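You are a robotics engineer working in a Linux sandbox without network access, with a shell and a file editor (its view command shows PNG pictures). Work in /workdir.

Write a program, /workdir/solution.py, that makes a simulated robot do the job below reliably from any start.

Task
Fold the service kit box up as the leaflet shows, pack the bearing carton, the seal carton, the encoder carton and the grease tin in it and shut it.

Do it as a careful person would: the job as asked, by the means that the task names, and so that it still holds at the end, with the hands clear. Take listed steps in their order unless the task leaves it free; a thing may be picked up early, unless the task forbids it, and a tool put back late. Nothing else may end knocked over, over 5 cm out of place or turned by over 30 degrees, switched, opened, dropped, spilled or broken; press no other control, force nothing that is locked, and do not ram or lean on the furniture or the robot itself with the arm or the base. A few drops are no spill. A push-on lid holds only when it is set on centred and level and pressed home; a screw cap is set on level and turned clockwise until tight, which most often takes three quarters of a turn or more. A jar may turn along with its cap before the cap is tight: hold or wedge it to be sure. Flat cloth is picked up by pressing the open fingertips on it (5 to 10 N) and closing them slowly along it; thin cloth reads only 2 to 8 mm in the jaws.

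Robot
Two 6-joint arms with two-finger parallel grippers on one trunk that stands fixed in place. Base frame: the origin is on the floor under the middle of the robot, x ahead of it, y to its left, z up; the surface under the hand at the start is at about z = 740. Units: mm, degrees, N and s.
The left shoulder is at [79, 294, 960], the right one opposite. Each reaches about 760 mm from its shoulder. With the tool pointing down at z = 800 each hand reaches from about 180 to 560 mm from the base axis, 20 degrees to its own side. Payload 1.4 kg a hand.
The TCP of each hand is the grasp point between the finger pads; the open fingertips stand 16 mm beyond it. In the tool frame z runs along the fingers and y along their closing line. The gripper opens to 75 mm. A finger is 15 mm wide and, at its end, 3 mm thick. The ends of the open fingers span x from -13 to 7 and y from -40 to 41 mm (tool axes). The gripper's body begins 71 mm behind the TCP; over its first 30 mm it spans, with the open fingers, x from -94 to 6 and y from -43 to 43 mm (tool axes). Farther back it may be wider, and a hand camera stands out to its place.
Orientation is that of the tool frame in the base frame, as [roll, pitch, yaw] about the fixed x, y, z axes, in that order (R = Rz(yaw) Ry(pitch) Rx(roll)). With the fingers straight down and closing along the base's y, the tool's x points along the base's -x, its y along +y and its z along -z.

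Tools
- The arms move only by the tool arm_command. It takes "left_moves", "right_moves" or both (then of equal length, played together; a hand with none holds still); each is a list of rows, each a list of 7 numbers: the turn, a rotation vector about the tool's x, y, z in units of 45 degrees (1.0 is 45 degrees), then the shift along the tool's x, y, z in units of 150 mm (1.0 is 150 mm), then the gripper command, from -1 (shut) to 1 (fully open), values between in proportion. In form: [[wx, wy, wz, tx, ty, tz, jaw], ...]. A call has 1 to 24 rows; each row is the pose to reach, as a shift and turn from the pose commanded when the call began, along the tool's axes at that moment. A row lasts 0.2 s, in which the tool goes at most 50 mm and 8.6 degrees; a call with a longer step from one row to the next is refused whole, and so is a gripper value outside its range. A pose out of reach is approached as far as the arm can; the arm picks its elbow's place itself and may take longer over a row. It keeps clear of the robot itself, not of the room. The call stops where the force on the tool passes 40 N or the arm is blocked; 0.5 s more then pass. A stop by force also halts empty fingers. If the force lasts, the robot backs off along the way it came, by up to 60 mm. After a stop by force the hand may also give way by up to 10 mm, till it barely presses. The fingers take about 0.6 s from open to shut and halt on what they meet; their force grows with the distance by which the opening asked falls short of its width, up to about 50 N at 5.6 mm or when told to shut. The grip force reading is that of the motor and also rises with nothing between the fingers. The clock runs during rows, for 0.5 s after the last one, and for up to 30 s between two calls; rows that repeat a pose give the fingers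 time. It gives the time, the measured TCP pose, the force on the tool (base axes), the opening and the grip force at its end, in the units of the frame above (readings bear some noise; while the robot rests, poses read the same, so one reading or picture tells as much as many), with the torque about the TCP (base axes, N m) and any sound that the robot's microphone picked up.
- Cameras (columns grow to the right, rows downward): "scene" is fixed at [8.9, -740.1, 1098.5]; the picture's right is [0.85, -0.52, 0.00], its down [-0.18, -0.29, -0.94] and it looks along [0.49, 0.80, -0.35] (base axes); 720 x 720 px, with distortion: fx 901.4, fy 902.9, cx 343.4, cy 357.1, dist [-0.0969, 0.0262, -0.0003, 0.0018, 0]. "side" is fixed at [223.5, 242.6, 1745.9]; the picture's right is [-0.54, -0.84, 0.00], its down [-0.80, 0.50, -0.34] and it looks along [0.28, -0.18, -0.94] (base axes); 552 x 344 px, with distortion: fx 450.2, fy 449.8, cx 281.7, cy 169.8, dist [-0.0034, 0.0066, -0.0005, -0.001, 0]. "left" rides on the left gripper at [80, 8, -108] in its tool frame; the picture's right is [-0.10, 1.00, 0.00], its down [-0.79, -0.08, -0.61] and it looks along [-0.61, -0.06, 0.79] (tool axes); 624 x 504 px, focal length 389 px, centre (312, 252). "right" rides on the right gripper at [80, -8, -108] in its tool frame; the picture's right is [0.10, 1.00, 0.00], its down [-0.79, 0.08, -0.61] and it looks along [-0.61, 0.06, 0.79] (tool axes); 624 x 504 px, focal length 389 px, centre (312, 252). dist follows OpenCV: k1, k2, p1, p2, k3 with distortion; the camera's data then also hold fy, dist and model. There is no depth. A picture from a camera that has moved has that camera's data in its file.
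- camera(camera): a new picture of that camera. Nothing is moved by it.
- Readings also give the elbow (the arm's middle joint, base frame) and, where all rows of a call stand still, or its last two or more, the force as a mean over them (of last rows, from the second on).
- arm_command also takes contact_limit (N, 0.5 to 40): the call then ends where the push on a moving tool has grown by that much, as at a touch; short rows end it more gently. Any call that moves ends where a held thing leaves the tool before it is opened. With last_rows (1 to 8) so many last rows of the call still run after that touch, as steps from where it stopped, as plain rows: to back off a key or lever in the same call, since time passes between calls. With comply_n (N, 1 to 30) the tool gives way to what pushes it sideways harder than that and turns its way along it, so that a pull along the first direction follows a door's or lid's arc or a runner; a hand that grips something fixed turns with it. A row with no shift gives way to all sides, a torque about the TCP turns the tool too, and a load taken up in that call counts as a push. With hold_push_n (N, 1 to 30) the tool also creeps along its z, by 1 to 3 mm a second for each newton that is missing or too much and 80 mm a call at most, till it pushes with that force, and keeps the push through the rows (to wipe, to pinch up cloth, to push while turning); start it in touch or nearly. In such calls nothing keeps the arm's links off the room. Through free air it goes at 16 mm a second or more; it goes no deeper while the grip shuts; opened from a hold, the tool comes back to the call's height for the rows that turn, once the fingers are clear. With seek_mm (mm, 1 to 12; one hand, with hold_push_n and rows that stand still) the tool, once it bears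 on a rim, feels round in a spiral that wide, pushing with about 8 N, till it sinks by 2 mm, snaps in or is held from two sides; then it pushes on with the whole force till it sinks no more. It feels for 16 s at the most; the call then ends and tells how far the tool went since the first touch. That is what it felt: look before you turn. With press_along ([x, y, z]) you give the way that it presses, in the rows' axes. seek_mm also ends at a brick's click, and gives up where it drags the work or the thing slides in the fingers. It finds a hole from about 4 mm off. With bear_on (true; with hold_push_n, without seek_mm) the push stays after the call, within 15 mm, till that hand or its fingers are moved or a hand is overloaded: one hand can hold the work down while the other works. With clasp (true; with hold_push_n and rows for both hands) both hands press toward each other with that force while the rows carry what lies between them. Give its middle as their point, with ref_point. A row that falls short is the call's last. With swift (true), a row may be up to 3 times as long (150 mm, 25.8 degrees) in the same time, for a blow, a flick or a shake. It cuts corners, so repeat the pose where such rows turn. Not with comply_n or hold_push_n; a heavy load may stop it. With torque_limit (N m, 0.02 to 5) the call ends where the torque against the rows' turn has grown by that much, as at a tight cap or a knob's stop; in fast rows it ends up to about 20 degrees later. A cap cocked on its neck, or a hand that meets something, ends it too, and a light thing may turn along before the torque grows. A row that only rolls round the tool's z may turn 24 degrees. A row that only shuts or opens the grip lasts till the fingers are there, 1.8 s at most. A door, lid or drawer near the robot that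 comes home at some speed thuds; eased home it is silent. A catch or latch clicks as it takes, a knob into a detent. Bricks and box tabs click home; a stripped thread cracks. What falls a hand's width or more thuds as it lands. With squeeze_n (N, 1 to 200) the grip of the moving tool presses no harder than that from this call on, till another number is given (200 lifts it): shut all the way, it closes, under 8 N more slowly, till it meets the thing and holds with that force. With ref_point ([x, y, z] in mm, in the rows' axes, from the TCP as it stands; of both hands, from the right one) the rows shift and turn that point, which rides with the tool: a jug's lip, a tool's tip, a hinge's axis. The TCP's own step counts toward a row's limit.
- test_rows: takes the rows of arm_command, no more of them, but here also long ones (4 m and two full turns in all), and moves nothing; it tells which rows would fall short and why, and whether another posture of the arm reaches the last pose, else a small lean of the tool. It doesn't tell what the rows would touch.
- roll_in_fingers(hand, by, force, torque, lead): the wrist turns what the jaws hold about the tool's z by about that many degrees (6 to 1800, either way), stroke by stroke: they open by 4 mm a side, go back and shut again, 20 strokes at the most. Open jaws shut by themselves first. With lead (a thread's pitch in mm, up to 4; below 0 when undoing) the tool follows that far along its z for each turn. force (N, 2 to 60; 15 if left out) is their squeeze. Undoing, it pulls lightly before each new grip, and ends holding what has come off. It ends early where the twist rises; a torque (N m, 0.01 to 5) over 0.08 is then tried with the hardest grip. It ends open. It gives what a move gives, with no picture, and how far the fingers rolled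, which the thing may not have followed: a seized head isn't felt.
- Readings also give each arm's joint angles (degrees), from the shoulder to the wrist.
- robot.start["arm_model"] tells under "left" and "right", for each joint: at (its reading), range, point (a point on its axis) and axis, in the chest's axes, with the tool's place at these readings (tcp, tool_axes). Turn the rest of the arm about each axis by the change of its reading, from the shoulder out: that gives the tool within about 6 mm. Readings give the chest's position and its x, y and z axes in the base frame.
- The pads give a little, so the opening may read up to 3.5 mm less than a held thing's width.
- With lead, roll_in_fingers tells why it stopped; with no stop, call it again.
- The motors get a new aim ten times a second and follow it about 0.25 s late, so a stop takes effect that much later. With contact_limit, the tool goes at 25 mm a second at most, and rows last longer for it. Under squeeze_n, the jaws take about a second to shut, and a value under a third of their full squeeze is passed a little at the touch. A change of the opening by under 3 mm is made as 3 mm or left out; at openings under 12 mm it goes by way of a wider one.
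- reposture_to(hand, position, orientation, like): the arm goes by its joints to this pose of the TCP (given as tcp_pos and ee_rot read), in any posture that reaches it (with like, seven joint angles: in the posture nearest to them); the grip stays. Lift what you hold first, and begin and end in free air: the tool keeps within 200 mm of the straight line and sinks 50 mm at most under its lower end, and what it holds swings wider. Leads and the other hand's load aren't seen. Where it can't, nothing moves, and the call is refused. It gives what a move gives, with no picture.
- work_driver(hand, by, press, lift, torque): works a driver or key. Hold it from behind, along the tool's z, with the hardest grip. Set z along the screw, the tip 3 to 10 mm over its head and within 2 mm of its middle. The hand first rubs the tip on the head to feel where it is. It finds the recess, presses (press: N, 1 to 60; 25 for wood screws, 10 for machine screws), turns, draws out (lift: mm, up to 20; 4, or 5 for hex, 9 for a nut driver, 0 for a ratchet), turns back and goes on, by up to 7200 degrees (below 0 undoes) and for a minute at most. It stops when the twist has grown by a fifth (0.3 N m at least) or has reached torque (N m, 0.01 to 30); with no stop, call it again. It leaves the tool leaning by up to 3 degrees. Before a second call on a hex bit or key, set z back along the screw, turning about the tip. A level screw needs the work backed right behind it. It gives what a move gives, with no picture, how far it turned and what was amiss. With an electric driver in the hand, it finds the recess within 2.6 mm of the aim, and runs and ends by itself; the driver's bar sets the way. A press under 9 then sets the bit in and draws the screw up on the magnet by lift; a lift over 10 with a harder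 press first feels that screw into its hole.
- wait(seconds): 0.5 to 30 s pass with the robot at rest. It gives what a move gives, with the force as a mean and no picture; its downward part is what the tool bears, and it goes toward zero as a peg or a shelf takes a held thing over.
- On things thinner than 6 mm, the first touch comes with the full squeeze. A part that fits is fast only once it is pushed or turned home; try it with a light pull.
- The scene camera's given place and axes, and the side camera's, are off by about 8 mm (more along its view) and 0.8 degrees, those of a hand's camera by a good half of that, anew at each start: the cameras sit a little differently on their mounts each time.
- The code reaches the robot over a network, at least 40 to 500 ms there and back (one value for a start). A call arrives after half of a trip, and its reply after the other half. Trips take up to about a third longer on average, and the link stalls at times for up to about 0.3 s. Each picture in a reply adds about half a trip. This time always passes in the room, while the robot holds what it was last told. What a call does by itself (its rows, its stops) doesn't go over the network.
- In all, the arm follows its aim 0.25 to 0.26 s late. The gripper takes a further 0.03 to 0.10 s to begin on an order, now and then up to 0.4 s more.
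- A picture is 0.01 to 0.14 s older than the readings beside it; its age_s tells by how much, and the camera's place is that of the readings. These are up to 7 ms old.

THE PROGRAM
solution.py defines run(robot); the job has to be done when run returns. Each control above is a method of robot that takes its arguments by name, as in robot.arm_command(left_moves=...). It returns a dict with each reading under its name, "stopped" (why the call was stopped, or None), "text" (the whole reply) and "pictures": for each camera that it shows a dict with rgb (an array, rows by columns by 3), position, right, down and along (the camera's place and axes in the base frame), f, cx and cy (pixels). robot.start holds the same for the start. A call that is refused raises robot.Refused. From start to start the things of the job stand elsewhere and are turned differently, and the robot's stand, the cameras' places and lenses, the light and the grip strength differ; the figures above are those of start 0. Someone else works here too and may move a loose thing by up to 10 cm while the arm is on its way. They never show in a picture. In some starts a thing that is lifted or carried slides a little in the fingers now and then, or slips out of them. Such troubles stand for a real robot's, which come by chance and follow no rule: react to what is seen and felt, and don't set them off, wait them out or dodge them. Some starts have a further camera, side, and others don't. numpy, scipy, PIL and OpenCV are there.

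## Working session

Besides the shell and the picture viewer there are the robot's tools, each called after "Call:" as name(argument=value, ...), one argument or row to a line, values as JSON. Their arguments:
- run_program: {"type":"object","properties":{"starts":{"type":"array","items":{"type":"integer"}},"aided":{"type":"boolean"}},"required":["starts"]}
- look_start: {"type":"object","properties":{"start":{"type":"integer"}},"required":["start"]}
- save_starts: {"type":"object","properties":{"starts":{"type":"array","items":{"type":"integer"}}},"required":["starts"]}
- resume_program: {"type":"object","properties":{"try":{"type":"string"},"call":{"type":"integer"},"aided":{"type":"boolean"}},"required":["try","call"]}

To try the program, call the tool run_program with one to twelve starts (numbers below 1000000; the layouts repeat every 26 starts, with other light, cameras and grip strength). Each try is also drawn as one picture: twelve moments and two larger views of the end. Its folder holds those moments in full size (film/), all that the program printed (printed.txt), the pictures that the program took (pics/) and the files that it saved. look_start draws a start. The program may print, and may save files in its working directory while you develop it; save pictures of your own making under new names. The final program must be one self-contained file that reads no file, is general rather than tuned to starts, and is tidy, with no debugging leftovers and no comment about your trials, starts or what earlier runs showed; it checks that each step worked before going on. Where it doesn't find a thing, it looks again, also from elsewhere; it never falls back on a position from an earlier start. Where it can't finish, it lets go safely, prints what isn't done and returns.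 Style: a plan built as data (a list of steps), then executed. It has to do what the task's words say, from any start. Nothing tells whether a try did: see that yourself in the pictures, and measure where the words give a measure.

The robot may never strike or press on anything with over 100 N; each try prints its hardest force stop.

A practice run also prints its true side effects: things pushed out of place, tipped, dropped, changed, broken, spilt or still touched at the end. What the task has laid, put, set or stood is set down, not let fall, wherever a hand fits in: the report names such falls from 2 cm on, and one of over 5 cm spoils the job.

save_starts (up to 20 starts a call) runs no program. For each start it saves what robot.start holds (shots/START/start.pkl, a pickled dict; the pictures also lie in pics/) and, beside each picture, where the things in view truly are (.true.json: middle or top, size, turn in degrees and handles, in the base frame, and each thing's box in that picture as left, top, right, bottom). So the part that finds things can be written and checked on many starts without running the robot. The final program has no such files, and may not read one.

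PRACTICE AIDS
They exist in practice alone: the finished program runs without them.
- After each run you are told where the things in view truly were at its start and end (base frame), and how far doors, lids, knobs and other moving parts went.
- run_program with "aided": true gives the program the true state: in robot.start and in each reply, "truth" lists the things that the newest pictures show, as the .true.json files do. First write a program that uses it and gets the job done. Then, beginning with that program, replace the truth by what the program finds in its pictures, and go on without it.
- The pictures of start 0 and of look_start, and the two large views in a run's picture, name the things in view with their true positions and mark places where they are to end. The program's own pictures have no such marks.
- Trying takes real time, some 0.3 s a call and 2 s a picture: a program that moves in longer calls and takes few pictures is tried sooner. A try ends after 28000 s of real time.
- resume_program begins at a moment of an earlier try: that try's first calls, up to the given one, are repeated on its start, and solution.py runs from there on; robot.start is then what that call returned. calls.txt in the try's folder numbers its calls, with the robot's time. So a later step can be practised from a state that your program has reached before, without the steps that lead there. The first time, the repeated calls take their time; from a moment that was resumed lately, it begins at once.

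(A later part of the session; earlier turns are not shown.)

```bash
cd /workdir; ls; ls dev; wc -l dev/*.py; cat dev/p1_math.py dev/p2_robot.py
```

```text
dev
pics
runs
shots
solution.py
start0
tmp
core0.py
dbg.py
exp0.py
kin0.py
mk.sh
mk0.sh
p1_math.py
p2_robot.py
p3_box.py
p4_see.py
sheet.py
util.py
vis.py
x1.py
   66 dev/core0.py
   33 dev/dbg.py
   55 dev/exp0.py
   21 dev/kin0.py
  125 dev/p1_math.py
  157 dev/p2_robot.py
   87 dev/p3_box.py
  115 dev/p4_see.py
   16 dev/sheet.py
   26 dev/util.py
   20 dev/vis.py
   46 dev/x1.py
  767 total
import math
from dataclasses import dataclass, field, replace

import cv2
import numpy as np
from scipy.spatial.transform import Rotation

EX, EY, EZ = np.eye(3)
HANDS = ("left", "right")


# ---------------------------------------------------------------- geometry

def vec(*values):
    return np.array(values, float)


def unit(v):
    return np.asarray(v, float) / np.linalg.norm(v)


def sind(a):
    return np.sin(np.radians(a))


def cosd(a):
    return np.cos(np.radians(a))


def rot(axis, degrees):
    """Rotation matrix about a unit axis; an array of angles gives a stack."""
    x, y, z = axis
    k = np.array([[0, -z, y], [z, 0, -x], [-y, x, 0.0]])
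    a = np.radians(degrees)[..., None, None]
    return np.eye(3) + np.sin(a) * k + (1 - np.cos(a)) * (k @ k)


def turn_of(matrix):
    return np.degrees(Rotation.from_matrix(matrix).as_rotvec())


def turned_by(turn):
    return Rotation.from_rotvec(np.radians(turn)).as_matrix()


def wrap(degrees):
    return (degrees + 180.0) % 360.0 - 180.0


def heading(v):
    return math.degrees(math.atan2(v[1], v[0]))


def apply(matrices, vectors):
    return np.einsum("...ij,...j->...i", matrices, vectors)


def tool_axes(facing, lean=0.0, roll=0.0):
    """Fingers down with the camera side toward the heading `facing`. The hand's body
    then leans toward the camera side by `lean`, and to the left of it by `roll`."""
    return rot(EZ, facing) @ rot(EX, -roll) @ rot(EY, lean) @ np.diag([1.0, -1.0, -1.0])


# -------------------------------------------------------------- kinematics

ARM_BASE = {"left": vec(60, 300, 960), "right": vec(60, -300, 960)}
SHOULDER_OFFSET, UPPER_ARM, WRIST_LINK = 20.0, 264.0, 74.0
FOREARM = vec(245, 0, 60)
WRIST_IN_TOOL = vec(-44, 0, -166.3)
TOOL_AT_REST = np.diag([-1.0, 1.0, -1.0])
JOINT_LOW = vec(-145, -88, 24, -88, -88, -118)
JOINT_HIGH = vec(145, 118, 175, 88, 88, 118)
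JOINT_STIFFNESS = vec(80, 80, 80, 20, 10, 10)  # N m / rad


def chain(hand, q):
    """Places and axes of the six joints, and the pose of the TCP."""
    q = np.asarray(q, float)
    r1 = rot(EZ, q[..., 0])
    r2 = r1 @ rot(EY, q[..., 1])
    r3 = r2 @ rot(EY, q[..., 2] - 90)
    r4 = r3 @ rot(EY, q[..., 3] - 90)
    r5 = r4 @ rot(EX, -q[..., 4])
    axes = r5 @ rot(EZ, -q[..., 5]) @ TOOL_AT_REST
    shoulder = ARM_BASE[hand] + SHOULDER_OFFSET * r1[..., 0]
    elbow = shoulder + UPPER_ARM * r2[..., 2]
    knuckle = elbow + r3 @ FOREARM
    wrist = knuckle - WRIST_LINK * r4[..., 2]
    places = np.stack([ARM_BASE[hand] + 0 * wrist, shoulder, elbow, knuckle, wrist, wrist], -2)
    pitch = r1[..., 1]
    spins = np.stack([r1[..., 2], pitch, pitch, pitch, -r4[..., 0], -r5[..., 2]], -2)
    return places, spins, wrist - axes @ WRIST_IN_TOOL, axes


def forward(hand, q):
    return chain(hand, q)[2:]


def inverse(hand, tcp, axes):
    """Joint angles for a pose. Beyond reach the elbow angle runs on below its range."""
    w = tcp + axes @ WRIST_IN_TOOL - ARM_BASE[hand]
    q1 = np.degrees(np.arctan2(w[..., 1], w[..., 0]))
    m = rot(EZ, -q1) @ axes @ TOOL_AT_REST
    q5 = np.degrees(np.arcsin(np.clip(m[..., 1, 2], -1, 1)))
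    pitch = np.degrees(np.arctan2(m[..., 0, 2], m[..., 2, 2]))
    q6 = np.degrees(np.arctan2(-m[..., 1, 0], m[..., 1, 1]))
    out = np.hypot(w[..., 0], w[..., 1]) - SHOULDER_OFFSET + WRIST_LINK * sind(pitch)
    up = w[..., 2] + WRIST_LINK * cosd(pitch)
    fore, span = np.linalg.norm(FOREARM), np.hypot(out, up)
    cos_bend = (span ** 2 - UPPER_ARM ** 2 - fore ** 2) / (2 * UPPER_ARM * fore)
    bend = np.degrees(np.arccos(np.clip(cos_bend, -1, 1)))
    q2 = np.degrees(np.arctan2(out, up) - np.arctan2(fore * sind(bend), UPPER_ARM + fore * cosd(bend)))
    q3 = bend + heading(FOREARM[::2])
    q4 = wrap(pitch + 180 - q2 - q3)
    return np.stack([q1, q2, q3 - np.maximum(span - UPPER_ARM - fore, 0) / 3, q4, q5, q6], -1)


def joint_room(q):
    """Degrees left to the nearest end of a joint's range."""
    return np.minimum(q - JOINT_LOW, JOINT_HIGH - q).min(-1)


def joint_torques(hand, q, point, force, moment=(0, 0, 0)):
    places, spins = chain(hand, q)[:2]
    return np.cross(spins, point - places) @ force / 1000 + spins @ np.asarray(moment, float)


# ------------------------------------------------------------------ motion

OPEN, TIP = 75.0, 16.0


class Trouble(Exception):
    """A step did not go as planned."""


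@dataclass
class Goal:
    """A point of the tool, where it is to be, and the force it is to exert there."""
    point: np.ndarray
    axes: np.ndarray
    jaw: float
    offset: np.ndarray = field(default_factory=lambda: vec(0, 0, TIP))
    force: np.ndarray = field(default_factory=lambda: np.zeros(3))
    moment: np.ndarray = field(default_factory=lambda: np.zeros(3))

    @property
    def tcp(self):
        return self.point - self.axes @ self.offset

    def shifted(self, by, **changes):
        return replace(self, point=self.point + by, **changes)

    def toward(self, other, share):
        mix = lambda a, b: a + (b - a) * share
        offset = mix(self.offset, other.offset)
        axes = self.axes @ turned_by(turn_of(self.axes.T @ other.axes) * share)
        return Goal(mix(self.point, other.point), axes, mix(self.jaw, other.jaw), offset,
                    mix(self.force, other.force), mix(self.moment, other.moment))


class Arm:
    """One arm: what it was last told, what it reads, and how far the readings are off."""

    def __init__(self, name, reply):
        self.name = name
        self.bias = np.zeros(6)
        self.shift = np.zeros(3)
        self.read(reply)
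        self.commanded = (self.read_tcp, self.read_axes)
        self.jaw = min(self.width, OPEN)
        self.settle()

    def read(self, reply):
        get = lambda key: np.array(reply[f"{self.name}_{key}"], float)
        self.read_tcp = get("tcp_pos")
        self.read_axes = Rotation.from_euler("xyz", get("ee_rot"), degrees=True).as_matrix()
        self.q = inverse(self.name, self.read_tcp, self.read_axes)
        self.width, self.grip = float(get("grip_width")), float(get("finger_force"))
        self.load = get("ft_force")

    def pose(self):
        tcp, axes = forward(self.name, self.q + self.bias)
        return tcp + self.shift, axes

    def at(self, offset=(0, 0, TIP)):
        tcp, axes = self.pose()
        return tcp + axes @ np.asarray(offset, float)

    def settle(self):
        """Take the commanded pose as the start of the next path."""
        tcp, axes = forward(self.name, inverse(self.name, *self.commanded) + self.bias)
        self.goal = Goal(tcp + self.shift + TIP * axes[:, 2], axes, self.jaw)

    def joints_for(self, goal):
        q = inverse(self.name, goal.tcp - self.shift, goal.axes)
        torques = joint_torques(self.name, q, goal.point - self.shift, goal.force, goal.moment)
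        return q - self.bias + np.degrees(torques / JOINT_STIFFNESS)

    def exerted(self, offset=(0, 0, TIP)):
        """Force at a point of the tool that best explains how the arm trails its command."""
        torques = np.radians(inverse(self.name, *self.commanded) - self.q) * JOINT_STIFFNESS
        places, spins, tcp, axes = chain(self.name, self.q)
        levers = np.cross(spins, tcp + axes @ np.asarray(offset, float) - places) / 1000
        trust = vec(1, 1, 1, 4, 4, 4)
        return np.linalg.lstsq(levers * trust[:, None], torques * trust, rcond=None)[0]


class Body:
    """Both arms and the cameras."""

    def __init__(self, robot):
        self.robot = robot
        self.reply = robot.start
        self.arms = {h: Arm(h, robot.start) for h in HANDS}
        self.sounds = []

    def picture(self, camera):
        return self.robot.camera(camera=camera)["pictures"][camera]

    def play(self, rows, **options):
        """Send rows of (joint angles, jaw) per hand. True if they all ran."""
        count = max(map(len, rows.values()))
        rows = {h: r + r[-1:] * (count - len(r)) for h, r in rows.items()}
        for first in range(0, count, 24):
            moves, last = {}, {}
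            for h, r in rows.items():
                tcp0, axes0 = self.arms[h].commanded
                moves[f"{h}_moves"] = []
                for q, jaw in r[first:first + 24]:
                    tcp, axes = forward(h, np.clip(q, JOINT_LOW, JOINT_HIGH))
                    row = [*turn_of(axes0.T @ axes) / 45, *axes0.T @ (tcp - tcp0) / 150,
                           np.clip(2 * jaw / OPEN - 1, -1, 1)]
                    moves[f"{h}_moves"].append([float(x) for x in row])
                    last[h] = (tcp, axes), jaw
            self.reply = reply = self.robot.arm_command(**moves, **options)
            self.sounds += [line for line in reply["text"].split("\n") if "sound" in line]
            short = [h for h in rows if f"{h} hand out of reach" in reply["text"]]
            for h, arm in self.arms.items():
                arm.read(reply)
                if h in rows:
                    arm.commanded, arm.jaw = last[h]
                    if reply["stopped"] or h in short:
                        arm.commanded = (arm.read_tcp, arm.read_axes)
                        arm.settle()
            if reply["stopped"] or short:
                return False
        return True

    def follow(self, paths, step=30.0, turn=6.0, hold=0, **options):
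        """Move the hands through their goals together, on straight lines."""
        rows = {h: [] for h in paths}
        for k in range(max(map(len, paths.values()))):
            legs = {h: (self.arms[h].goal, p[min(k, len(p) - 1)]) for h, p in paths.items()}
            count = 1
            for h, (a, b) in legs.items():
                (p0, r0), (p1, r1) = (forward(h, self.arms[h].joints_for(g)) for g in (a, b))
                count = max(count, math.ceil(np.linalg.norm(p1 - p0) / step),
                            math.ceil(np.linalg.norm(turn_of(r0.T @ r1)) / turn))
            for h, (a, b) in legs.items():
                a = replace(a, point=a.tcp + a.axes @ b.offset, offset=b.offset) if a.jaw == b.jaw else a
                goals = [a.toward(b, (i + 1) / count) for i in range(count)]
                rows[h] += [(self.arms[h].joints_for(g), g.jaw) for g in goals]
                self.arms[h].goal = b
        return self.play({h: r + r[-1:] * hold for h, r in rows.items()}, **options)

    def move(self, hand, *goals, **options):
        return self.follow({hand: goals}, **options)

    def swing(self, targets):
        """Move the hands to goals through free air, joint by joint."""
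        ends = {h: (inverse(h, *self.arms[h].commanded), self.arms[h].joints_for(g)) for h, g in targets.items()}
        shares = np.linspace(0, 1, 41)[:, None]
        count = 1
        for h, (a, b) in ends.items():
            tcp, axes = forward(h, a + (b - a) * shares)
            turns = turn_of(axes[:-1].transpose(0, 2, 1) @ axes[1:])
            count = max(count, math.ceil(40 * np.linalg.norm(np.diff(tcp, axis=0), axis=1).max() / 42),
                        math.ceil(40 * np.linalg.norm(turns, axis=1).max() / 7.8))
            self.arms[h].goal = targets[h]
        return self.play({h: [(a + (b - a) * (i + 1) / count, targets[h].jaw) for i in range(count)]
                          for h, (a, b) in ends.items()})
```

```bash
cd /workdir; cat dev/p3_box.py dev/p4_see.py dev/vis.py dev/dbg.py dev/x1.py dev/mk.sh dev/util.py
```

```text
# ---------------------------------------------------------- the box's shape
# Box frame: origin in the middle of the floor, u across, v toward the lid.

TABLE, CARD = 740.0, 3.0
HALF_U, HALF_V, WALL = 91.5, 81.6, 53.0
EAR_V, ROLL_V, LID_V, FLAP_V, WING_U = 78.2, 141.5, 134.6, 287.4, 87.0


@dataclass
class Panel:
    parent: str
    pivot: np.ndarray
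    axis: np.ndarray
    outline: np.ndarray


def make_panels():
    def panel(parent, pivot, axis, outline):
        points = np.array([(*p, 0) for p in outline], float)
        if np.cross(points, np.roll(points, -1, 0))[:, 2].sum() < 0:
            points = points[::-1]
        return Panel(parent, vec(*pivot, 0), np.asarray(axis, float), points)

    def both_halves(half):
        return half + [(-u, v) for u, v in reversed(half)]

    panels = {
        "floor": panel("", (0, 0), EX, both_halves([(HALF_U, -HALF_V), (HALF_U, HALF_V)])),
        "front": panel("floor", (0, -HALF_V), -EX, both_halves([(HALF_U, -HALF_V), (HALF_U, -LID_V)])),
        "top": panel("front", (0, -LID_V), -EX, both_halves([(89, -LID_V), (89, -ROLL_V)])),
        "inner": panel("top", (0, -ROLL_V), -EX, both_halves(
            [(89, -ROLL_V), (86.5, -192), (68, -192), (66, -195), (36, -195), (34, -192)])),
        "back": panel("floor", (0, HALF_V), EX, both_halves([(HALF_U, HALF_V), (HALF_U, LID_V)])),
        "lid": panel("back", (0, LID_V), EX, both_halves([(WING_U, LID_V), (WING_U, FLAP_V)])),
        "flap": panel("lid", (0, FLAP_V), EX, both_halves([(82, FLAP_V), (70, 331.8)])),
    }
    ear = [(94, EAR_V), (143, EAR_V), (143, 119), (133, 139), (94, 139)]
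    wing = [(WING_U, 139), (102, 149), (118, 168), (130, 192), (130, 265), (WING_U, 283)]
    for s, mark in ((1, "+"), (-1, "-")):
        side = [(HALF_U, -EAR_V), (HALF_U + WALL, -EAR_V), (HALF_U + WALL, EAR_V), (HALF_U, EAR_V)]
        panels["side" + mark] = panel("floor", (s * HALF_U, 0), -s * EY, [(s * u, v) for u, v in side])
        panels["wing" + mark] = panel("lid", (s * WING_U, 0), -s * EY, [(s * u, v) for u, v in wing])
        for t, end in ((-1, "front"), (1, "back")):
            panels[f"{end} ear{mark}"] = panel("side" + mark, (0, t * EAR_V), t * EX, [(s * u, t * v) for u, v in ear])
    return panels


PANELS = make_panels()


@dataclass
class Box:
    """Where the box lies and how far each crease is folded."""
    centre: np.ndarray
    yaw: float
    angles: dict = field(default_factory=lambda: dict.fromkeys(PANELS, 0.0))

    @property
    def axes(self):
        return rot(EZ, self.yaw)

    def at(self, u, v, height=0.0):
        """A place given from the floor's upper face."""
        return vec(*self.centre, TABLE + CARD) + self.axes @ vec(u, v, height)

    def folded(self, angles):
        return replace(self, angles={**self.angles, **angles})

    def frames(self):
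        out = {"": (self.axes, vec(*self.centre, TABLE + CARD / 2))}
        for name, p in PANELS.items():
            (r, t), own = out[p.parent], rot(p.axis, self.angles[name])
            out[name] = r @ own, t + r @ (p.pivot - own @ p.pivot)
        return out

    def on(self, name, u, v, height=0.0):
        """Where a point of the flat blank has gone with its panel."""
        r, t = self.frames()[name]
        return r @ vec(u, v, height) + t

    def slabs(self):
        """Both faces of each panel, as corner lists."""
        frames = self.frames()
        return {n: np.array([(p.outline + k * CARD / 2 * EZ) @ frames[n][0].T + frames[n][1] for k in (1, -1)])
                for n, p in PANELS.items()}


# ------------------------------------------------------------------ vision

@dataclass
class Camera:
    position: np.ndarray
    axes: np.ndarray  # columns: right, down, along
    focal: np.ndarray
    centre: np.ndarray
    distortion: np.ndarray

    @classmethod
    def of(cls, picture):
        u, _, v = np.linalg.svd(np.column_stack([picture[k] for k in ("right", "down", "along")]))
        return cls(np.array(picture["position"], float), u @ v, vec(picture["f"], picture.get("fy", picture["f"])),
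                   vec(picture["cx"], picture["cy"]), np.array(picture.get("dist", np.zeros(5)), float))

    def moved(self, change):
        """Shifted and turned along its own axes."""
        return replace(self, position=self.position + self.axes @ change[:3], axes=self.axes @ turned_by(change[3:]))

    def depth(self, points):
        return (points - self.position) @ self.axes[:, 2]

    def project(self, points):
        p = (points - self.position) @ self.axes
        return p[..., :2] / np.maximum(p[..., 2:], 10.0) * self.focal + self.centre

    def on_level(self, pixels, z):
        rays = np.concatenate([(pixels - self.centre) / self.focal, np.ones_like(pixels[..., :1])], -1) @ self.axes.T
        return self.position + rays * ((z - self.position[2]) / np.minimum(rays[..., 2:], -1e-3))


class View:
    """A picture freed of distortion, with what its colours tell."""

    def __init__(self, name, picture):
        self.name, self.camera = name, Camera.of(picture)
        rgb, c = np.ascontiguousarray(picture["rgb"]), self.camera
        if c.distortion.any():
            rgb = cv2.undistort(rgb, np.array([[c.focal[0], 0, c.centre[0]], [0, c.focal[1], c.centre[1]], [0, 0, 1]]), c.distortion)
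        self.rgb = cv2.GaussianBlur(rgb.astype(np.float32), (0, 0), 0.7)
        r, g, b = self.rgb.transpose(2, 0, 1)
        self.light = (r + g + b) / 3
        self.warmth = (r - b) / (r + g + b + 30)
        self.size = vec(rgb.shape[1], rgb.shape[0])

    def sample(self, image, pixels):
        flat = pixels.reshape(1, -1, 2).astype(np.float32)
        out = np.concatenate([cv2.remap(image, flat[:, k:k + 30000], None, cv2.INTER_LINEAR)[0]
                              for k in range(0, flat.shape[1], 30000)])
        return out.reshape(pixels.shape[:-1] + image.shape[2:])

    def shows(self, pixels, margin=3):
        return ((pixels > margin) & (pixels < self.size - 1 - margin)).all(-1)


def edge_samples(spacing=5.0):
    """Points along the panels' edges: panel index, place, direction."""
    rows = []
    for k, p in enumerate(PANELS.values()):
        for a, b in zip(p.outline, np.roll(p.outline, -1, 0)):
            count = int(np.linalg.norm(b - a) / spacing)
            rows += [(k, a + (b - a) * (i + 0.5) / count, unit(b - a)) for i in range(count)]
    return [np.array(column) for column in zip(*rows)]


EDGE_PANEL, EDGE_PLACE, EDGE_ALONG = edge_samples()


def placed(box, panels, places):
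    frames = box.frames()
    r, t = (np.array([frames[n][k] for n in PANELS]) for k in (0, 1))
    return apply(r[panels], places) + t[panels]


def silhouette(box, camera, size, scale=1.0):
    mask = np.zeros((int(size[1] * scale), int(size[0] * scale)), np.uint8)
    for slab in box.slabs().values():
        if camera.depth(slab).max() > 20:
            for face in camera.project(slab):
                corners = np.clip(((face + 0.5) * scale - 0.5) * 8, -1e5, 1e5)
                cv2.fillPoly(mask, [corners.round().astype(np.int32)], 1, shift=3)
    return mask


def match_outline(view, camera, box, reach):
    """Pair points of the model's outline with the nearest step from card to table colour."""
    out = np.cross(EDGE_ALONG, EZ)
    faces = [EDGE_PLACE + k * CARD / 2 * EZ for k in (1, -1)]
    upper, lower, ahead, beyond = (placed(box, EDGE_PANEL, p) for p in (*faces, faces[0] + EDGE_ALONG, faces[0] + out))
    pixel = camera.project(upper)
    along = camera.project(ahead) - pixel
    normal = along[:, ::-1] * (1, -1) / np.maximum(np.linalg.norm(along, axis=1, keepdims=True), 1e-6)
    normal *= np.sign(((camera.project(beyond) - pixel) * normal).sum(1))[:, None]
    low = ((camera.project(lower) - pixel) * normal).sum(1) > 0
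    places = np.where(low[:, None], faces[1], faces[0])
    pixel = np.where(low[:, None], camera.project(lower), pixel)
    mask = silhouette(box, camera, view.size).astype(np.float32)
    keep = view.shows(pixel) & (camera.depth(upper) > 40)
    for distance in (2.5, 5):
        keep &= view.sample(mask, pixel + distance * normal) < 0.3
    steps = np.arange(-reach - 3, reach + 3.1, 0.5)
    lines = pixel[:, None] + steps[:, None] * normal[:, None]
    warmth = view.sample(view.warmth, lines)
    inside, outside = warmth[:, :-12], warmth[:, 12:]
    drop = (warmth[:, 4:-8] - warmth[:, 8:-4]) * (inside > 0.04) * (outside < -0.08) * view.shows(lines[:, 6:-6])
    best = (drop * (1 - 0.5 * np.abs(steps[6:-6]) / reach)).argmax(1)
    rows = np.arange(len(best))
    keep &= drop[rows, best] > 0.06
    near = np.clip(best[:, None] + np.arange(-3, 4), 0, drop.shape[1] - 1)
    weight = np.maximum(drop[rows[:, None], near], 1e-6) ** 2
    found = pixel + normal * ((steps[6:-6][near] * weight).sum(1) / weight.sum(1))[:, None]
    return EDGE_PANEL[keep], places[keep], found[keep], normal[keep]
import sys; sys.path.insert(0,'/workdir/dev')
for f in ('p1_math','p2_robot','p3_box','p4_see'): exec(open(f'/workdir/dev/{f}.py').read())
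from util import *
np.set_printoptions(precision=1,suppress=True,linewidth=170)
def pnp(view,box,cam=None,sched=(45,30,20,12,8,5,3,3)):
    c0=cam or view.camera; x=np.zeros(6); sig=vec(15,15,15,5,5,5)
    for reach in sched:
        k,pl,found,nrm=match_outline(view,c0.moved(x),box,reach)
        if len(k)<15: return None
        P=placed(box,k,pl); f=lambda x:((c0.moved(x).project(P)-found)*nrm).sum(1)
        for _ in range(3):
            r=f(x); J=np.array([(f(x+e*1e-3)-r)/1e-3 for e in np.eye(6)]).T
            s=max(0.7,reach/4); w=1/(1+(r/s)**2)/s**2/3
            H=J.T@(J*w[:,None])+np.diag(1/sig**2); x=x-np.linalg.solve(H,J.T@(w*r)+x/sig**2)
    return c0.moved(x),x,np.sqrt(np.diag(np.linalg.inv(H))),len(k),np.median(np.abs(f(x)))
def overlay(view,cam,box):
    im=view.rgb.astype(np.uint8).copy()
    for s in box.slabs().values():
        if cam.depth(s).min()>20: cv2.polylines(im,[(cam.project(s[0])*8).astype(np.int32)],True,(255,0,255),1,cv2.LINE_AA,3)
    return im


# ---- development aids
import pickle, os, glob
class Spy:
    """Wraps the robot: counts calls, keeps the truth, logs."""
    def __init__(s, robot):
        s.r=robot; s.start=robot.start; s.Refused=robot.Refused; s.n=0; s.T={}; s.log=[]; s.take(robot.start); s.f=open('trace.txt','w')
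    def take(s, r):
        for t in r.get('truth') or []: s.T[t['name'].replace('service kit box','').strip()]=t
    def __getattr__(s, name):
        def call(**kw):
            r=getattr(s.r,name)(**kw); s.n+=1; s.take(r)
            s.log.append((s.n,name,{k:v for k,v in r.items() if k!='pictures'},{c:{k:v for k,v in p.items() if k!='rgb'} for c,p in (r.get('pictures') or {}).items()}))
            for x in r['text'].split('\n'):
                if 'reach' in x or 'sound' in x or x.startswith('stopped'): s.say('   !',x[:150])
            return r
        return call
    def say(s,*a):
        print(s.n,*a,file=s.f); s.f.flush()
    def ang(s,*names): return '/'.join('%.0f'%s.T[x]['now'] if x in s.T else '?' for x in names)
    def box(s):
        t=s.T['']; return vec(t['centre'][0],t['centre'][1],743),t['yaw']
    def angles(s):
        t=s.T['']; return ' '.join(f"{''.join(w[0] for w in k.split())}={v['now']:.0f}" for k,v in s.T.items() if 'now' in v and abs(v['now'])>1.5)+f" box {t['centre']} {t['yaw']} {t['tilt']}"
    def dump(s): pickle.dump(s.log,open('log.pkl','wb'))
def checkpoint(spy,b,extra=None):
    pickle.dump(({h:a.__dict__ for h,a in b.arms.items()} and {h:{k:(v.__dict__ if isinstance(v,Goal) else v) for k,v in a.__dict__.items()} for h,a in b.arms.items()},spy.T,extra),open(f'ck_{spy.n}.pkl','wb')); spy.say('CHECKPOINT',spy.n)
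def restore(spy,b,run,n):
    A,T,extra=pickle.load(open(glob.glob(f'/workdir/runs/{run}_*')[0]+f'/ck_{n}.pkl','rb')); spy.T=T; spy.n=n
    for h,d in A.items():
        b.arms[h].__dict__.update(d); b.arms[h].goal=Goal(**d['goal'])
    return extra


def moment(theta, length=163):
    return 0.015*length/163*min(theta, 0.38*theta+10.5)
class Hinge:
    def __init__(s,P,out,cam,lean=0):
        s.P=P; s.n=out; s.cam=cam; s.lean=lean
        s.facing=heading(out)+90*cam       # the inward side is to the left for cam=+1
    def axes(s,phi): return tool_axes(s.facing,s.lean,s.cam*phi)
    def inner(s,w): return vec(6 if s.lean>5 else -5 if s.lean<-5 else 0,-s.cam*w/2,TIP)
    def goal(s,t,phi,jaw,w,N=0,H=0): return Goal(t,s.axes(phi),jaw,s.inner(w),-N*EZ-H*s.n)
def state(spy,b,h,g,tag,*names):
    a=b.arms[h]; d=a.at(g.inner(a.width))-g.P; R=a.pose()[1]
    spy.say('%s o%.0f z%.0f ph%.0f w%.1f S%.0f F%s A%s'%(tag,d@g.n,d[2],math.degrees(math.atan2(R[:,2]@g.n,-R[2,2])),a.width,a.grip,a.load.round().astype(int).tolist(),spy.ang(*names)),spy.T['']['centre'],spy.T['']['yaw'])
def hinge_at(spy,u,v,out,cam,lean=0):
    c,yaw=spy.box(); B=rot(EZ,yaw); return Hinge(c+B@vec(u,v,0),B@vec(*out,0),cam,lean)
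def stroke(spy,b,h,g,names,th,L=53,top=45,N=19,S=19,target=160,first=False):
    a=b.arms[h]; E=L*cosd(th); flat=th<8
    d=min(75-E-9,L); t=g.P-d*g.n; hi=(L*sind(th)+25)*EZ
    (b.swing({h:g.goal(t+hi+40*EZ,-1,75,75)}) if first else b.move(h,g.goal(t+hi,-1,75,75)))
    b.move(h,g.goal(t+hi,-1,75,75),g.goal(t+7*EZ,-1,75,75))
    if not flat and d<L: d+=8; t=g.P-d*g.n; b.move(h,g.goal(t+7*EZ-4*g.n,0,75,75),step=8)
    b.move(h,g.goal(t-EZ,-1 if flat else 1,75,75),g.goal(t,-1 if flat else 1,75,75,7),step=6,hold=1); t=a.at(g.inner(75))
    p0=-1 if flat else 1
    # opening at which the panel has reached the target
    wend=max(0,d*sind(180-target)/sind(180-target+top)-2) if target>90+top else max(0,L*cosd(target-top)+d*cosd(top)-2)
    if d*sind(top)<22: wend=max(wend,d*cosd(top))
    b.move(h,g.goal(t,p0,wend,70,7),hold=5 if flat else 2,squeeze_n=4); w=a.width; t=a.at(g.inner(w))
    b.move(h,g.goal(t,p0,wend,w,N),step=10,hold=1,squeeze_n=11); state(spy,b,h,g,'N',*names)
    b.move(h,a.goal,hold=2,squeeze_n=S); w=a.width; t=a.at(g.inner(w)); state(spy,b,h,g,'S',*names)
    for ph in np.linspace(0,top,4)[1:]:
        w=a.width; ok=b.move(h,g.goal(t,ph,wend,max(wend,w-3),N,3),turn=3.5,hold=1); state(spy,b,h,g,'  roll',*names)
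        if not ok: break
    if ok and not flat:
        for S2,N2 in((27,22),(36,26),(45,28)):
            if a.width<wend+3.5: break
            ok=b.move(h,g.goal(t,top,wend,max(wend,a.width-6),N2,4),hold=3,squeeze_n=S2); state(spy,b,h,g,'  close',*names)
            if not ok: break
    w=a.width
    b.move(h,*[g.goal(t,x,min(75,w+y),min(75,w+y),5) for x,y in zip(np.linspace(ph,1,9)[1:],np.linspace(10,90,8))],g.goal(t+8*EZ+8*g.n,0,75,75))
    b.move(h,g.goal(t+80*EZ+8*g.n,0,75,75)); spy.camera(camera='scene'); spy.say('free',spy.angles())
def fold(spy,b,h,u,v,out,cam,lean,names,goal=84,**k):
    for i in range(6):
        th=sum(spy.T[x]['now'] for x in names) if names[0] in spy.T else 0
        if th>=goal: return
        stroke(spy,b,h,hinge_at(spy,u,v,out,cam,lean),names,th,first=i==0,**k)
cd /workdir; (cat dev/p1_math.py dev/p2_robot.py dev/dbg.py dev/x1.py; echo; echo "def job(spy,b):"; sed 's/^/    /'; cat <<F
def run(robot):
    spy=Spy(robot); b=Body(spy)
    try: job(spy,b)
    except Trouble as e: spy.say('TROUBLE',e)
    finally: spy.dump()
F
) > solution.py
import json,pickle,numpy as np,cv2
def load(i): return pickle.load(open(f'/workdir/shots/{i}/start.pkl','rb'))
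def truth(i):
    T={}
    for c in ['scene','left','right','side']:
        try:
            for t in json.load(open(f'/workdir/shots/{i}/pics/000_{c}.true.json'))['things']: T[t['name']]=t
        except FileNotFoundError: pass
    return T
def true_pose(i):
    T=truth(i); b=T['service kit box']; c=np.array(b['centre'],float); y=np.radians(b['yaw'])
    if 'service kit box lid flap' in T and 'service kit box inner wall' in T:
        d=np.array(T['service kit box lid flap']['centre'])-np.array(T['service kit box inner wall']['centre']); y=np.arctan2(d[1],d[0])-np.pi/2
    return c,y
def proj(p,P):
    P=np.asarray(P,float); d=P-np.array(p['position'])
    z=d@np.array(p['along']); x=d@np.array(p['right'])/z; y=d@np.array(p['down'])/z
    if 'dist' in p:
        k1,k2,p1,p2,k3=p['dist']; r2=x*x+y*y; s=1+k1*r2+k2*r2**2+k3*r2**3
        x,y=x*s+2*p1*x*y+p2*(r2+2*x*x), y*s+p1*(r2+2*y*y)+2*p2*x*y
    return np.stack([p['f']*x+p['cx'],p.get('fy',p['f'])*y+p['cy']],-1)
def loadpic(path):
    p=json.load(open(path.replace('.png','.json'))); p['rgb']=cv2.imread(path)[:,:,::-1].copy()
    for k in ('position','right','down','along'): p[k]=np.array(p[k])
    return p
def save(name,rgb): cv2.imwrite('/workdir/tmp/'+name+'.png',np.ascontiguousarray(rgb[:,:,::-1]) if rgb.ndim==3 else rgb)
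```

View /workdir/start0/pics/000_scene.png

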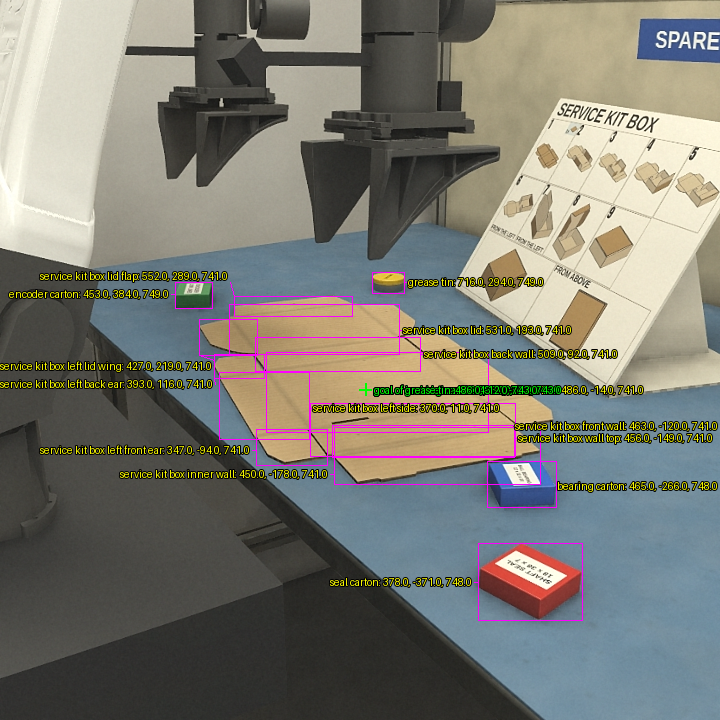

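```bash
cd /workdir; cat solution.py | tail -40; ls runs; cat runs/021_*/trace.txt | head -80; ls runs/021_*/ runs/021_*/pics | head -60
```

```text
def stroke(spy,b,h,g,names,th,L=53,top=45,N=19,S=19,target=160,first=False):
    a=b.arms[h]; E=L*cosd(th); flat=th<8
    d=min(75-E-9,L); t=g.P-d*g.n; hi=(L*sind(th)+25)*EZ
    (b.swing({h:g.goal(t+hi+40*EZ,-1,75,75)}) if first else b.move(h,g.goal(t+hi,-1,75,75)))
    b.move(h,g.goal(t+hi,-1,75,75),g.goal(t+7*EZ,-1,75,75))
    if not flat and d<L: d+=8; t=g.P-d*g.n; b.move(h,g.goal(t+7*EZ-4*g.n,0,75,75),step=8)
    b.move(h,g.goal(t-EZ,-1 if flat else 1,75,75),g.goal(t,-1 if flat else 1,75,75,7),step=6,hold=1); t=a.at(g.inner(75))
    p0=-1 if flat else 1
    # opening at which the panel has reached the target
    wend=max(0,d*sind(180-target)/sind(180-target+top)-2) if target>90+top else max(0,L*cosd(target-top)+d*cosd(top)-2)
    if d*sind(top)<22: wend=max(wend,d*cosd(top))
    b.move(h,g.goal(t,p0,wend,70,7),hold=5 if flat else 2,squeeze_n=4); w=a.width; t=a.at(g.inner(w))
    b.move(h,g.goal(t,p0,wend,w,N),step=10,hold=1,squeeze_n=11); state(spy,b,h,g,'N',*names)
    b.move(h,a.goal,hold=2,squeeze_n=S); w=a.width; t=a.at(g.inner(w)); state(spy,b,h,g,'S',*names)
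    for ph in np.linspace(0,top,4)[1:]:
        w=a.width; ok=b.move(h,g.goal(t,ph,wend,max(wend,w-3),N,3),turn=3.5,hold=1); state(spy,b,h,g,'  roll',*names)
        if not ok: break
    if ok and not flat:
        for S2,N2 in((27,22),(36,26),(45,28)):
            if a.width<wend+3.5: break
            ok=b.move(h,g.goal(t,top,wend,max(wend,a.width-6),N2,4),hold=3,squeeze_n=S2); state(spy,b,h,g,'  close',*names)
            if not ok: break
    w=a.width
    b.move(h,*[g.goal(t,x,min(75,w+y),min(75,w+y),5) for x,y in zip(np.linspace(ph,1,9)[1:],np.linspace(10,90,8))],g.goal(t+8*EZ+8*g.n,0,75,75))
    b.move(h,g.goal(t+80*EZ+8*g.n,0,75,75)); spy.camera(camera='scene'); spy.say('free',spy.angles())
def fold(spy,b,h,u,v,out,cam,lean,names,goal=84,**k):
    for i in range(6):
        th=sum(spy.T[x]['now'] for x in names) if names[0] in spy.T else 0
        if th>=goal: return
        stroke(spy,b,h,hinge_at(spy,u,v,out,cam,lean),names,th,first=i==0,**k)

def job(spy,b):
    b.swing({'left':Goal(vec(350,330,930),tool_axes(180),75)})
    for u,cam,name in((-91.5,1,'left side'),(91.5,-1,'right side')):
        fold(spy,b,'right',u,-5,(np.sign(u),0),cam,15,[name]); checkpoint(spy,b)
def run(robot):
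    spy=Spy(robot); b=Body(spy)
    try: job(spy,b)
    except Trouble as e: spy.say('TROUBLE',e)
    finally: spy.dump()
003_start0
004_start0
005_start25
006_start17
007_start17
008_start17
009_start17
010_start17
011_start17
012_start25
013_start17
014_start17
015_start17
016_start17
017_start17
018_start17
019_start17
020_start17
021_start17
6 N o-3 z-3 ph-1 w56.0 S9 F[-1, 0, 20] A0 [389.0, -77.0, 741.0] 0.0
7 S o-2 z-3 ph-1 w55.0 S15 F[0, 0, 20] A1 [389.0, -77.0, 741.0] 0.0
8   roll o-0 z-1 ph15 w50.9 S9 F[-1, 3, 14] A17 [389.0, -77.0, 741.0] 0.0
9   roll o2 z2 ph31 w48.3 S16 F[-4, 1, 17] A32 [389.0, -77.0, 741.0] 0.0
10   roll o1 z4 ph46 w48.3 S16 F[-2, 2, 16] A48 [389.0, -77.0, 741.0] 0.0
13 free ls=19 box [389.0, -77.0, 741.0] 0.0 0
19 N o-14 z-3 ph2 w61.8 S9 F[-2, -1, 20] A20 [389.0, -76.0, 741.0] -1.0
20 S o-10 z-2 ph2 w57.3 S13 F[-1, 1, 20] A21 [390.0, -76.0, 741.0] -1.0
21   roll o-4 z-1 ph16 w49.9 S8 F[-4, 3, 16] A35 [390.0, -76.0, 741.0] -1.0
22   roll o-3 z1 ph32 w47.4 S16 F[-6, 0, 17] A51 [390.0, -76.0, 741.0] -1.0
23   roll o-3 z4 ph47 w46.1 S15 F[-2, 3, 16] A66 [390.0, -76.0, 741.0] -1.0
24   close o-1 z18 ph47 w30.1 S15 F[5, 5, 21] A76 [390.0, -76.0, 741.0] 0.0
25   close o-3 z26 ph48 w20.8 S26 F[3, 4, 28] A87 [390.0, -77.0, 741.0] 0.0
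26   close o-4 z26 ph48 w19.8 S22 F[0, 3, 31] A89 [390.0, -77.0, 741.0] -1.0
29 free ls=46 box [391.0, -78.0, 741.0] -1.0 0
35 N o-27 z-3 ph-1 w34.9 S3 F[1, -2, 14] A80 [391.0, -77.0, 741.0] -1.0
36 S o-25 z-3 ph-1 w26.9 S15 F[4, 0, 17] A88 [391.0, -77.0, 741.0] -1.0
37   roll o-24 z-0 ph14 w20.8 S6 F[-1, 2, 17] A105 [391.0, -77.0, 741.0] -1.0
38   roll o-17 z1 ph31 w12.2 S4 F[-3, 1, 16] A121 [391.0, -77.0, 741.0] -1.0
39   roll o-18 z3 ph47 w11.2 S0 F[-3, 2, 15] A133 [391.0, -78.0, 741.0] -1.0
42 free ls=69 box [391.0, -78.0, 741.0] -1.0 0
48 N o-46 z-3 ph0 w48.0 S8 F[-2, -1, 20] A90 [390.0, -77.0, 741.0] -1.0
49 S o-45 z-3 ph0 w46.7 S15 F[1, 1, 19] A91 [390.0, -77.0, 741.0] -1.0
50   roll o-45 z-1 ph14 w37.4 S6 F[-3, 0, 17] A130 [390.0, -77.0, 741.0] -1.0
51   roll o-32 z2 ph32 w20.2 S3 F[-4, 1, 14] A135 [391.0, -77.0, 741.0] -1.0
52   roll o-31 z4 ph48 w17.6 S0 F[-5, 1, 14] A137 [391.0, -77.0, 741.0] -1.0
55 free ls=77 box [391.0, -77.0, 741.0] -1.0 0
60 N o-39 z-3 ph1 w41.9 S7 F[-2, -2, 20] A91 [389.0, -77.0, 741.0] -1.0
61 S o-39 z-3 ph1 w41.6 S15 F[-2, -1, 21] A94 [389.0, -77.0, 741.0] -1.0
62   roll o-34 z-0 ph15 w27.2 S3 F[-4, 0, 17] A134 [389.0, -77.0, 741.0] -1.0
63   roll o-26 z2 ph32 w17.6 S4 F[-2, 1, 16] A135 [389.0, -77.0, 741.0] -1.0
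64   roll o-27 z3 ph47 w17.0 S0 F[-4, 2, 15] A136 [389.0, -77.0, 741.0] -1.0
67 free ls=79 box [389.0, -77.0, 741.0] -1.0 0
72 N o-43 z-3 ph0 w47.0 S6 F[0, -1, 18] A90 [387.0, -76.0, 741.0] -1.0
73 S o-41 z-3 ph0 w44.5 S15 F[0, -1, 19] A93 [387.0, -76.0, 741.0] -1.0
74   roll o-42 z-0 ph14 w34.6 S6 F[2, 2, 18] A135 [387.0, -76.0, 741.0] -1.0
75   roll o-30 z2 ph31 w19.8 S4 F[-2, 2, 14] A135 [387.0, -76.0, 741.0] -1.0
76   roll o-27 z3 ph48 w17.0 S1 F[-4, 2, 15] A137 [387.0, -76.0, 741.0] -1.0
79 free ls=80 box [387.0, -76.0, 741.0] -1.0 0
79 CHECKPOINT 79
84 N o10 z-3 ph-1 w18.6 S4 F[-4, -1, 18] A-0 [389.0, -77.0, 741.0] -1.0
85 S o15 z-3 ph-1 w10.9 S3 F[0, 0, 18] A-0 [389.0, -77.0, 741.0] -1.0
86   roll o11 z-5 ph14 w9.9 S0 F[0, -1, 20] A0 [389.0, -77.0, 741.0] -1.0
87   roll o11 z-6 ph30 w9.6 S0 F[-1, -3, 21] A0 [389.0, -77.0, 741.0] -1.0
88    ! stopped in row 5 (right hand): the arm was blocked (hand on something outside); the commanded pose is now the measured one
88   roll o20 z1 ph49 w10.6 S0 F[1, 0, 0] A1 [393.0, -76.0, 745.0] -2.0
91 free ls=80 box [390.0, -76.0, 741.0] -1.0 0
96    ! stopped in row 6 (right hand): the force on the tool passed its limit at 40 N (the readings are from after the stop); the commanded pose is now the me
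96 N o2 z1 ph-2 w25.6 S0 F[4, 2, 1] A0 [394.0, -75.0, 741.0] 0.0
97 S o8 z-0 ph-2 w13.4 S0 F[-8, -2, 1] A0 [394.0, -75.0, 741.0] 0.0
98   roll o5 z-5 ph15 w9.9 S0 F[0, -2, 20] A0 [394.0, -75.0, 742.0] 0.0
99   roll o6 z-6 ph30 w9.6 S0 F[-2, -2, 23] A0 [394.0, -75.0, 742.0] 0.0
100    ! stopped in row 5 (right hand): the arm was blocked (hand on something outside); the commanded pose is now the measured one
100   roll o18 z4 ph50 w10.2 S0 F[2, 0, 0] A0 [394.0, -75.0, 741.0] 0.0
103 free ls=79 box [392.0, -74.0, 741.0] -1.0 0
108 N o3 z-3 ph-2 w12.2 S3 F[-5, -2, 20] A0 [392.0, -74.0, 742.0] 0.0
109 S o5 z-3 ph-2 w9.0 S2 F[-1, 0, 21] A0 [392.0, -74.0, 742.0] 0.0
110   roll o-0 z-7 ph14 w8.0 S0 F[1, -2, 24] A0 [392.0, -74.0, 742.0] 0.0
111   roll o1 z-9 ph29 w7.7 S0 F[-2, -2, 23] A0 [392.0, -74.0, 742.0] 0.0
112    ! stopped in row 5 (right hand): the arm was blocked (hand on something outside); the commanded pose is now the measured one
112   roll o10 z1 ph48 w8.6 S0 F[1, 0, -1] A0 [393.0, -74.0, 741.0] 0.0
115 free ls=79 box [393.0, -73.0, 741.0] 0.0 0
120 N o7 z-3 ph-2 w9.3 S2 F[1, 0, 20] A0 [393.0, -73.0, 742.0] 0.0
121 S o7 z-3 ph-2 w9.3 S2 F[0, 1, 20] A0 [393.0, -73.0, 742.0] 0.0
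122   roll o2 z-7 ph13 w8.3 S0 F[2, -2, 24] A0 [393.0, -73.0, 741.0] 0.0
123   roll o3 z-9 ph30 w8.0 S0 F[-2, -2, 22] A0 [393.0, -73.0, 741.0] 0.0
124    ! stopped in row 5 (right hand): the arm was blocked (hand on something outside); the commanded pose is now the measured one
124   roll o13 z1 ph49 w9.0 S0 F[2, 1, 0] A1 [396.0, -72.0, 744.0] -1.0
127 free ls=79 box [393.0, -72.0, 741.0] 0.0 0
132 N o-5 z-3 ph-2 w30.4 S5 F[-4, -2, 21] A-0 [394.0, -72.0, 741.0] 0.0
133 S o2 z-2 ph-2 w15.7 S7 F[-1, 0, 23] A0 [394.0, -72.0, 742.0] 0.0
134   roll o-1 z-7 ph14 w9.6 S0 F[2, -2, 22] A0 [394.0, -72.0, 742.0] 0.0
135    ! stopped in row 5 (right hand): the arm was blocked (hand on something outside); the commanded pose is now the measured one
135   roll o12 z0 ph33 w10.2 S0 F[2, 0, 0] A0 [396.0, -72.0, 741.0] 1.0
138 free ls=79 box [389.0, -69.0, 741.0] 0.0 0
143 N o6 z-3 ph-1 w10.2 S3 F[-1, 0, 19] A0 [390.0, -69.0, 742.0] 0.0
144 S o6 z-3 ph-2 w10.2 S2 F[0, 0, 21] A0 [390.0, -69.0, 742.0] 0.0
145   roll o1 z-7 ph14 w9.0 S0 F[1, -1, 22] A0 [390.0, -69.0, 741.0] 0.0
146   roll o1 z-8 ph30 w8.6 S0 F[0, -3, 21] A0 [390.0, -69.0, 741.0] 0.0
147    ! stopped in row 5 (right hand): the arm was blocked (hand on something outside); the commanded pose is now the measured one
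runs/021_start17/:
calls.txt
ck_150.pkl
ck_79.pkl
film
film.png
log.pkl
pics
printed.txt
solution.py
trace.txt

runs/021_start17/pics:
000_left.json
000_left.png
000_right.json
000_right.png
000_scene.json
000_scene.png
000_side.json
000_side.png
017_scene.json
017_scene.png
037_scene.json
037_scene.png
053_scene.json
053_scene.png
069_scene.json
069_scene.png
084_scene.json
084_scene.png
098_scene.json
098_scene.png
112_scene.json
112_scene.png
126_scene.json
126_scene.png
140_scene.json
140_scene.png
154_scene.json
154_scene.png
166_scene.json
166_scene.png
179_scene.json
179_scene.png
```

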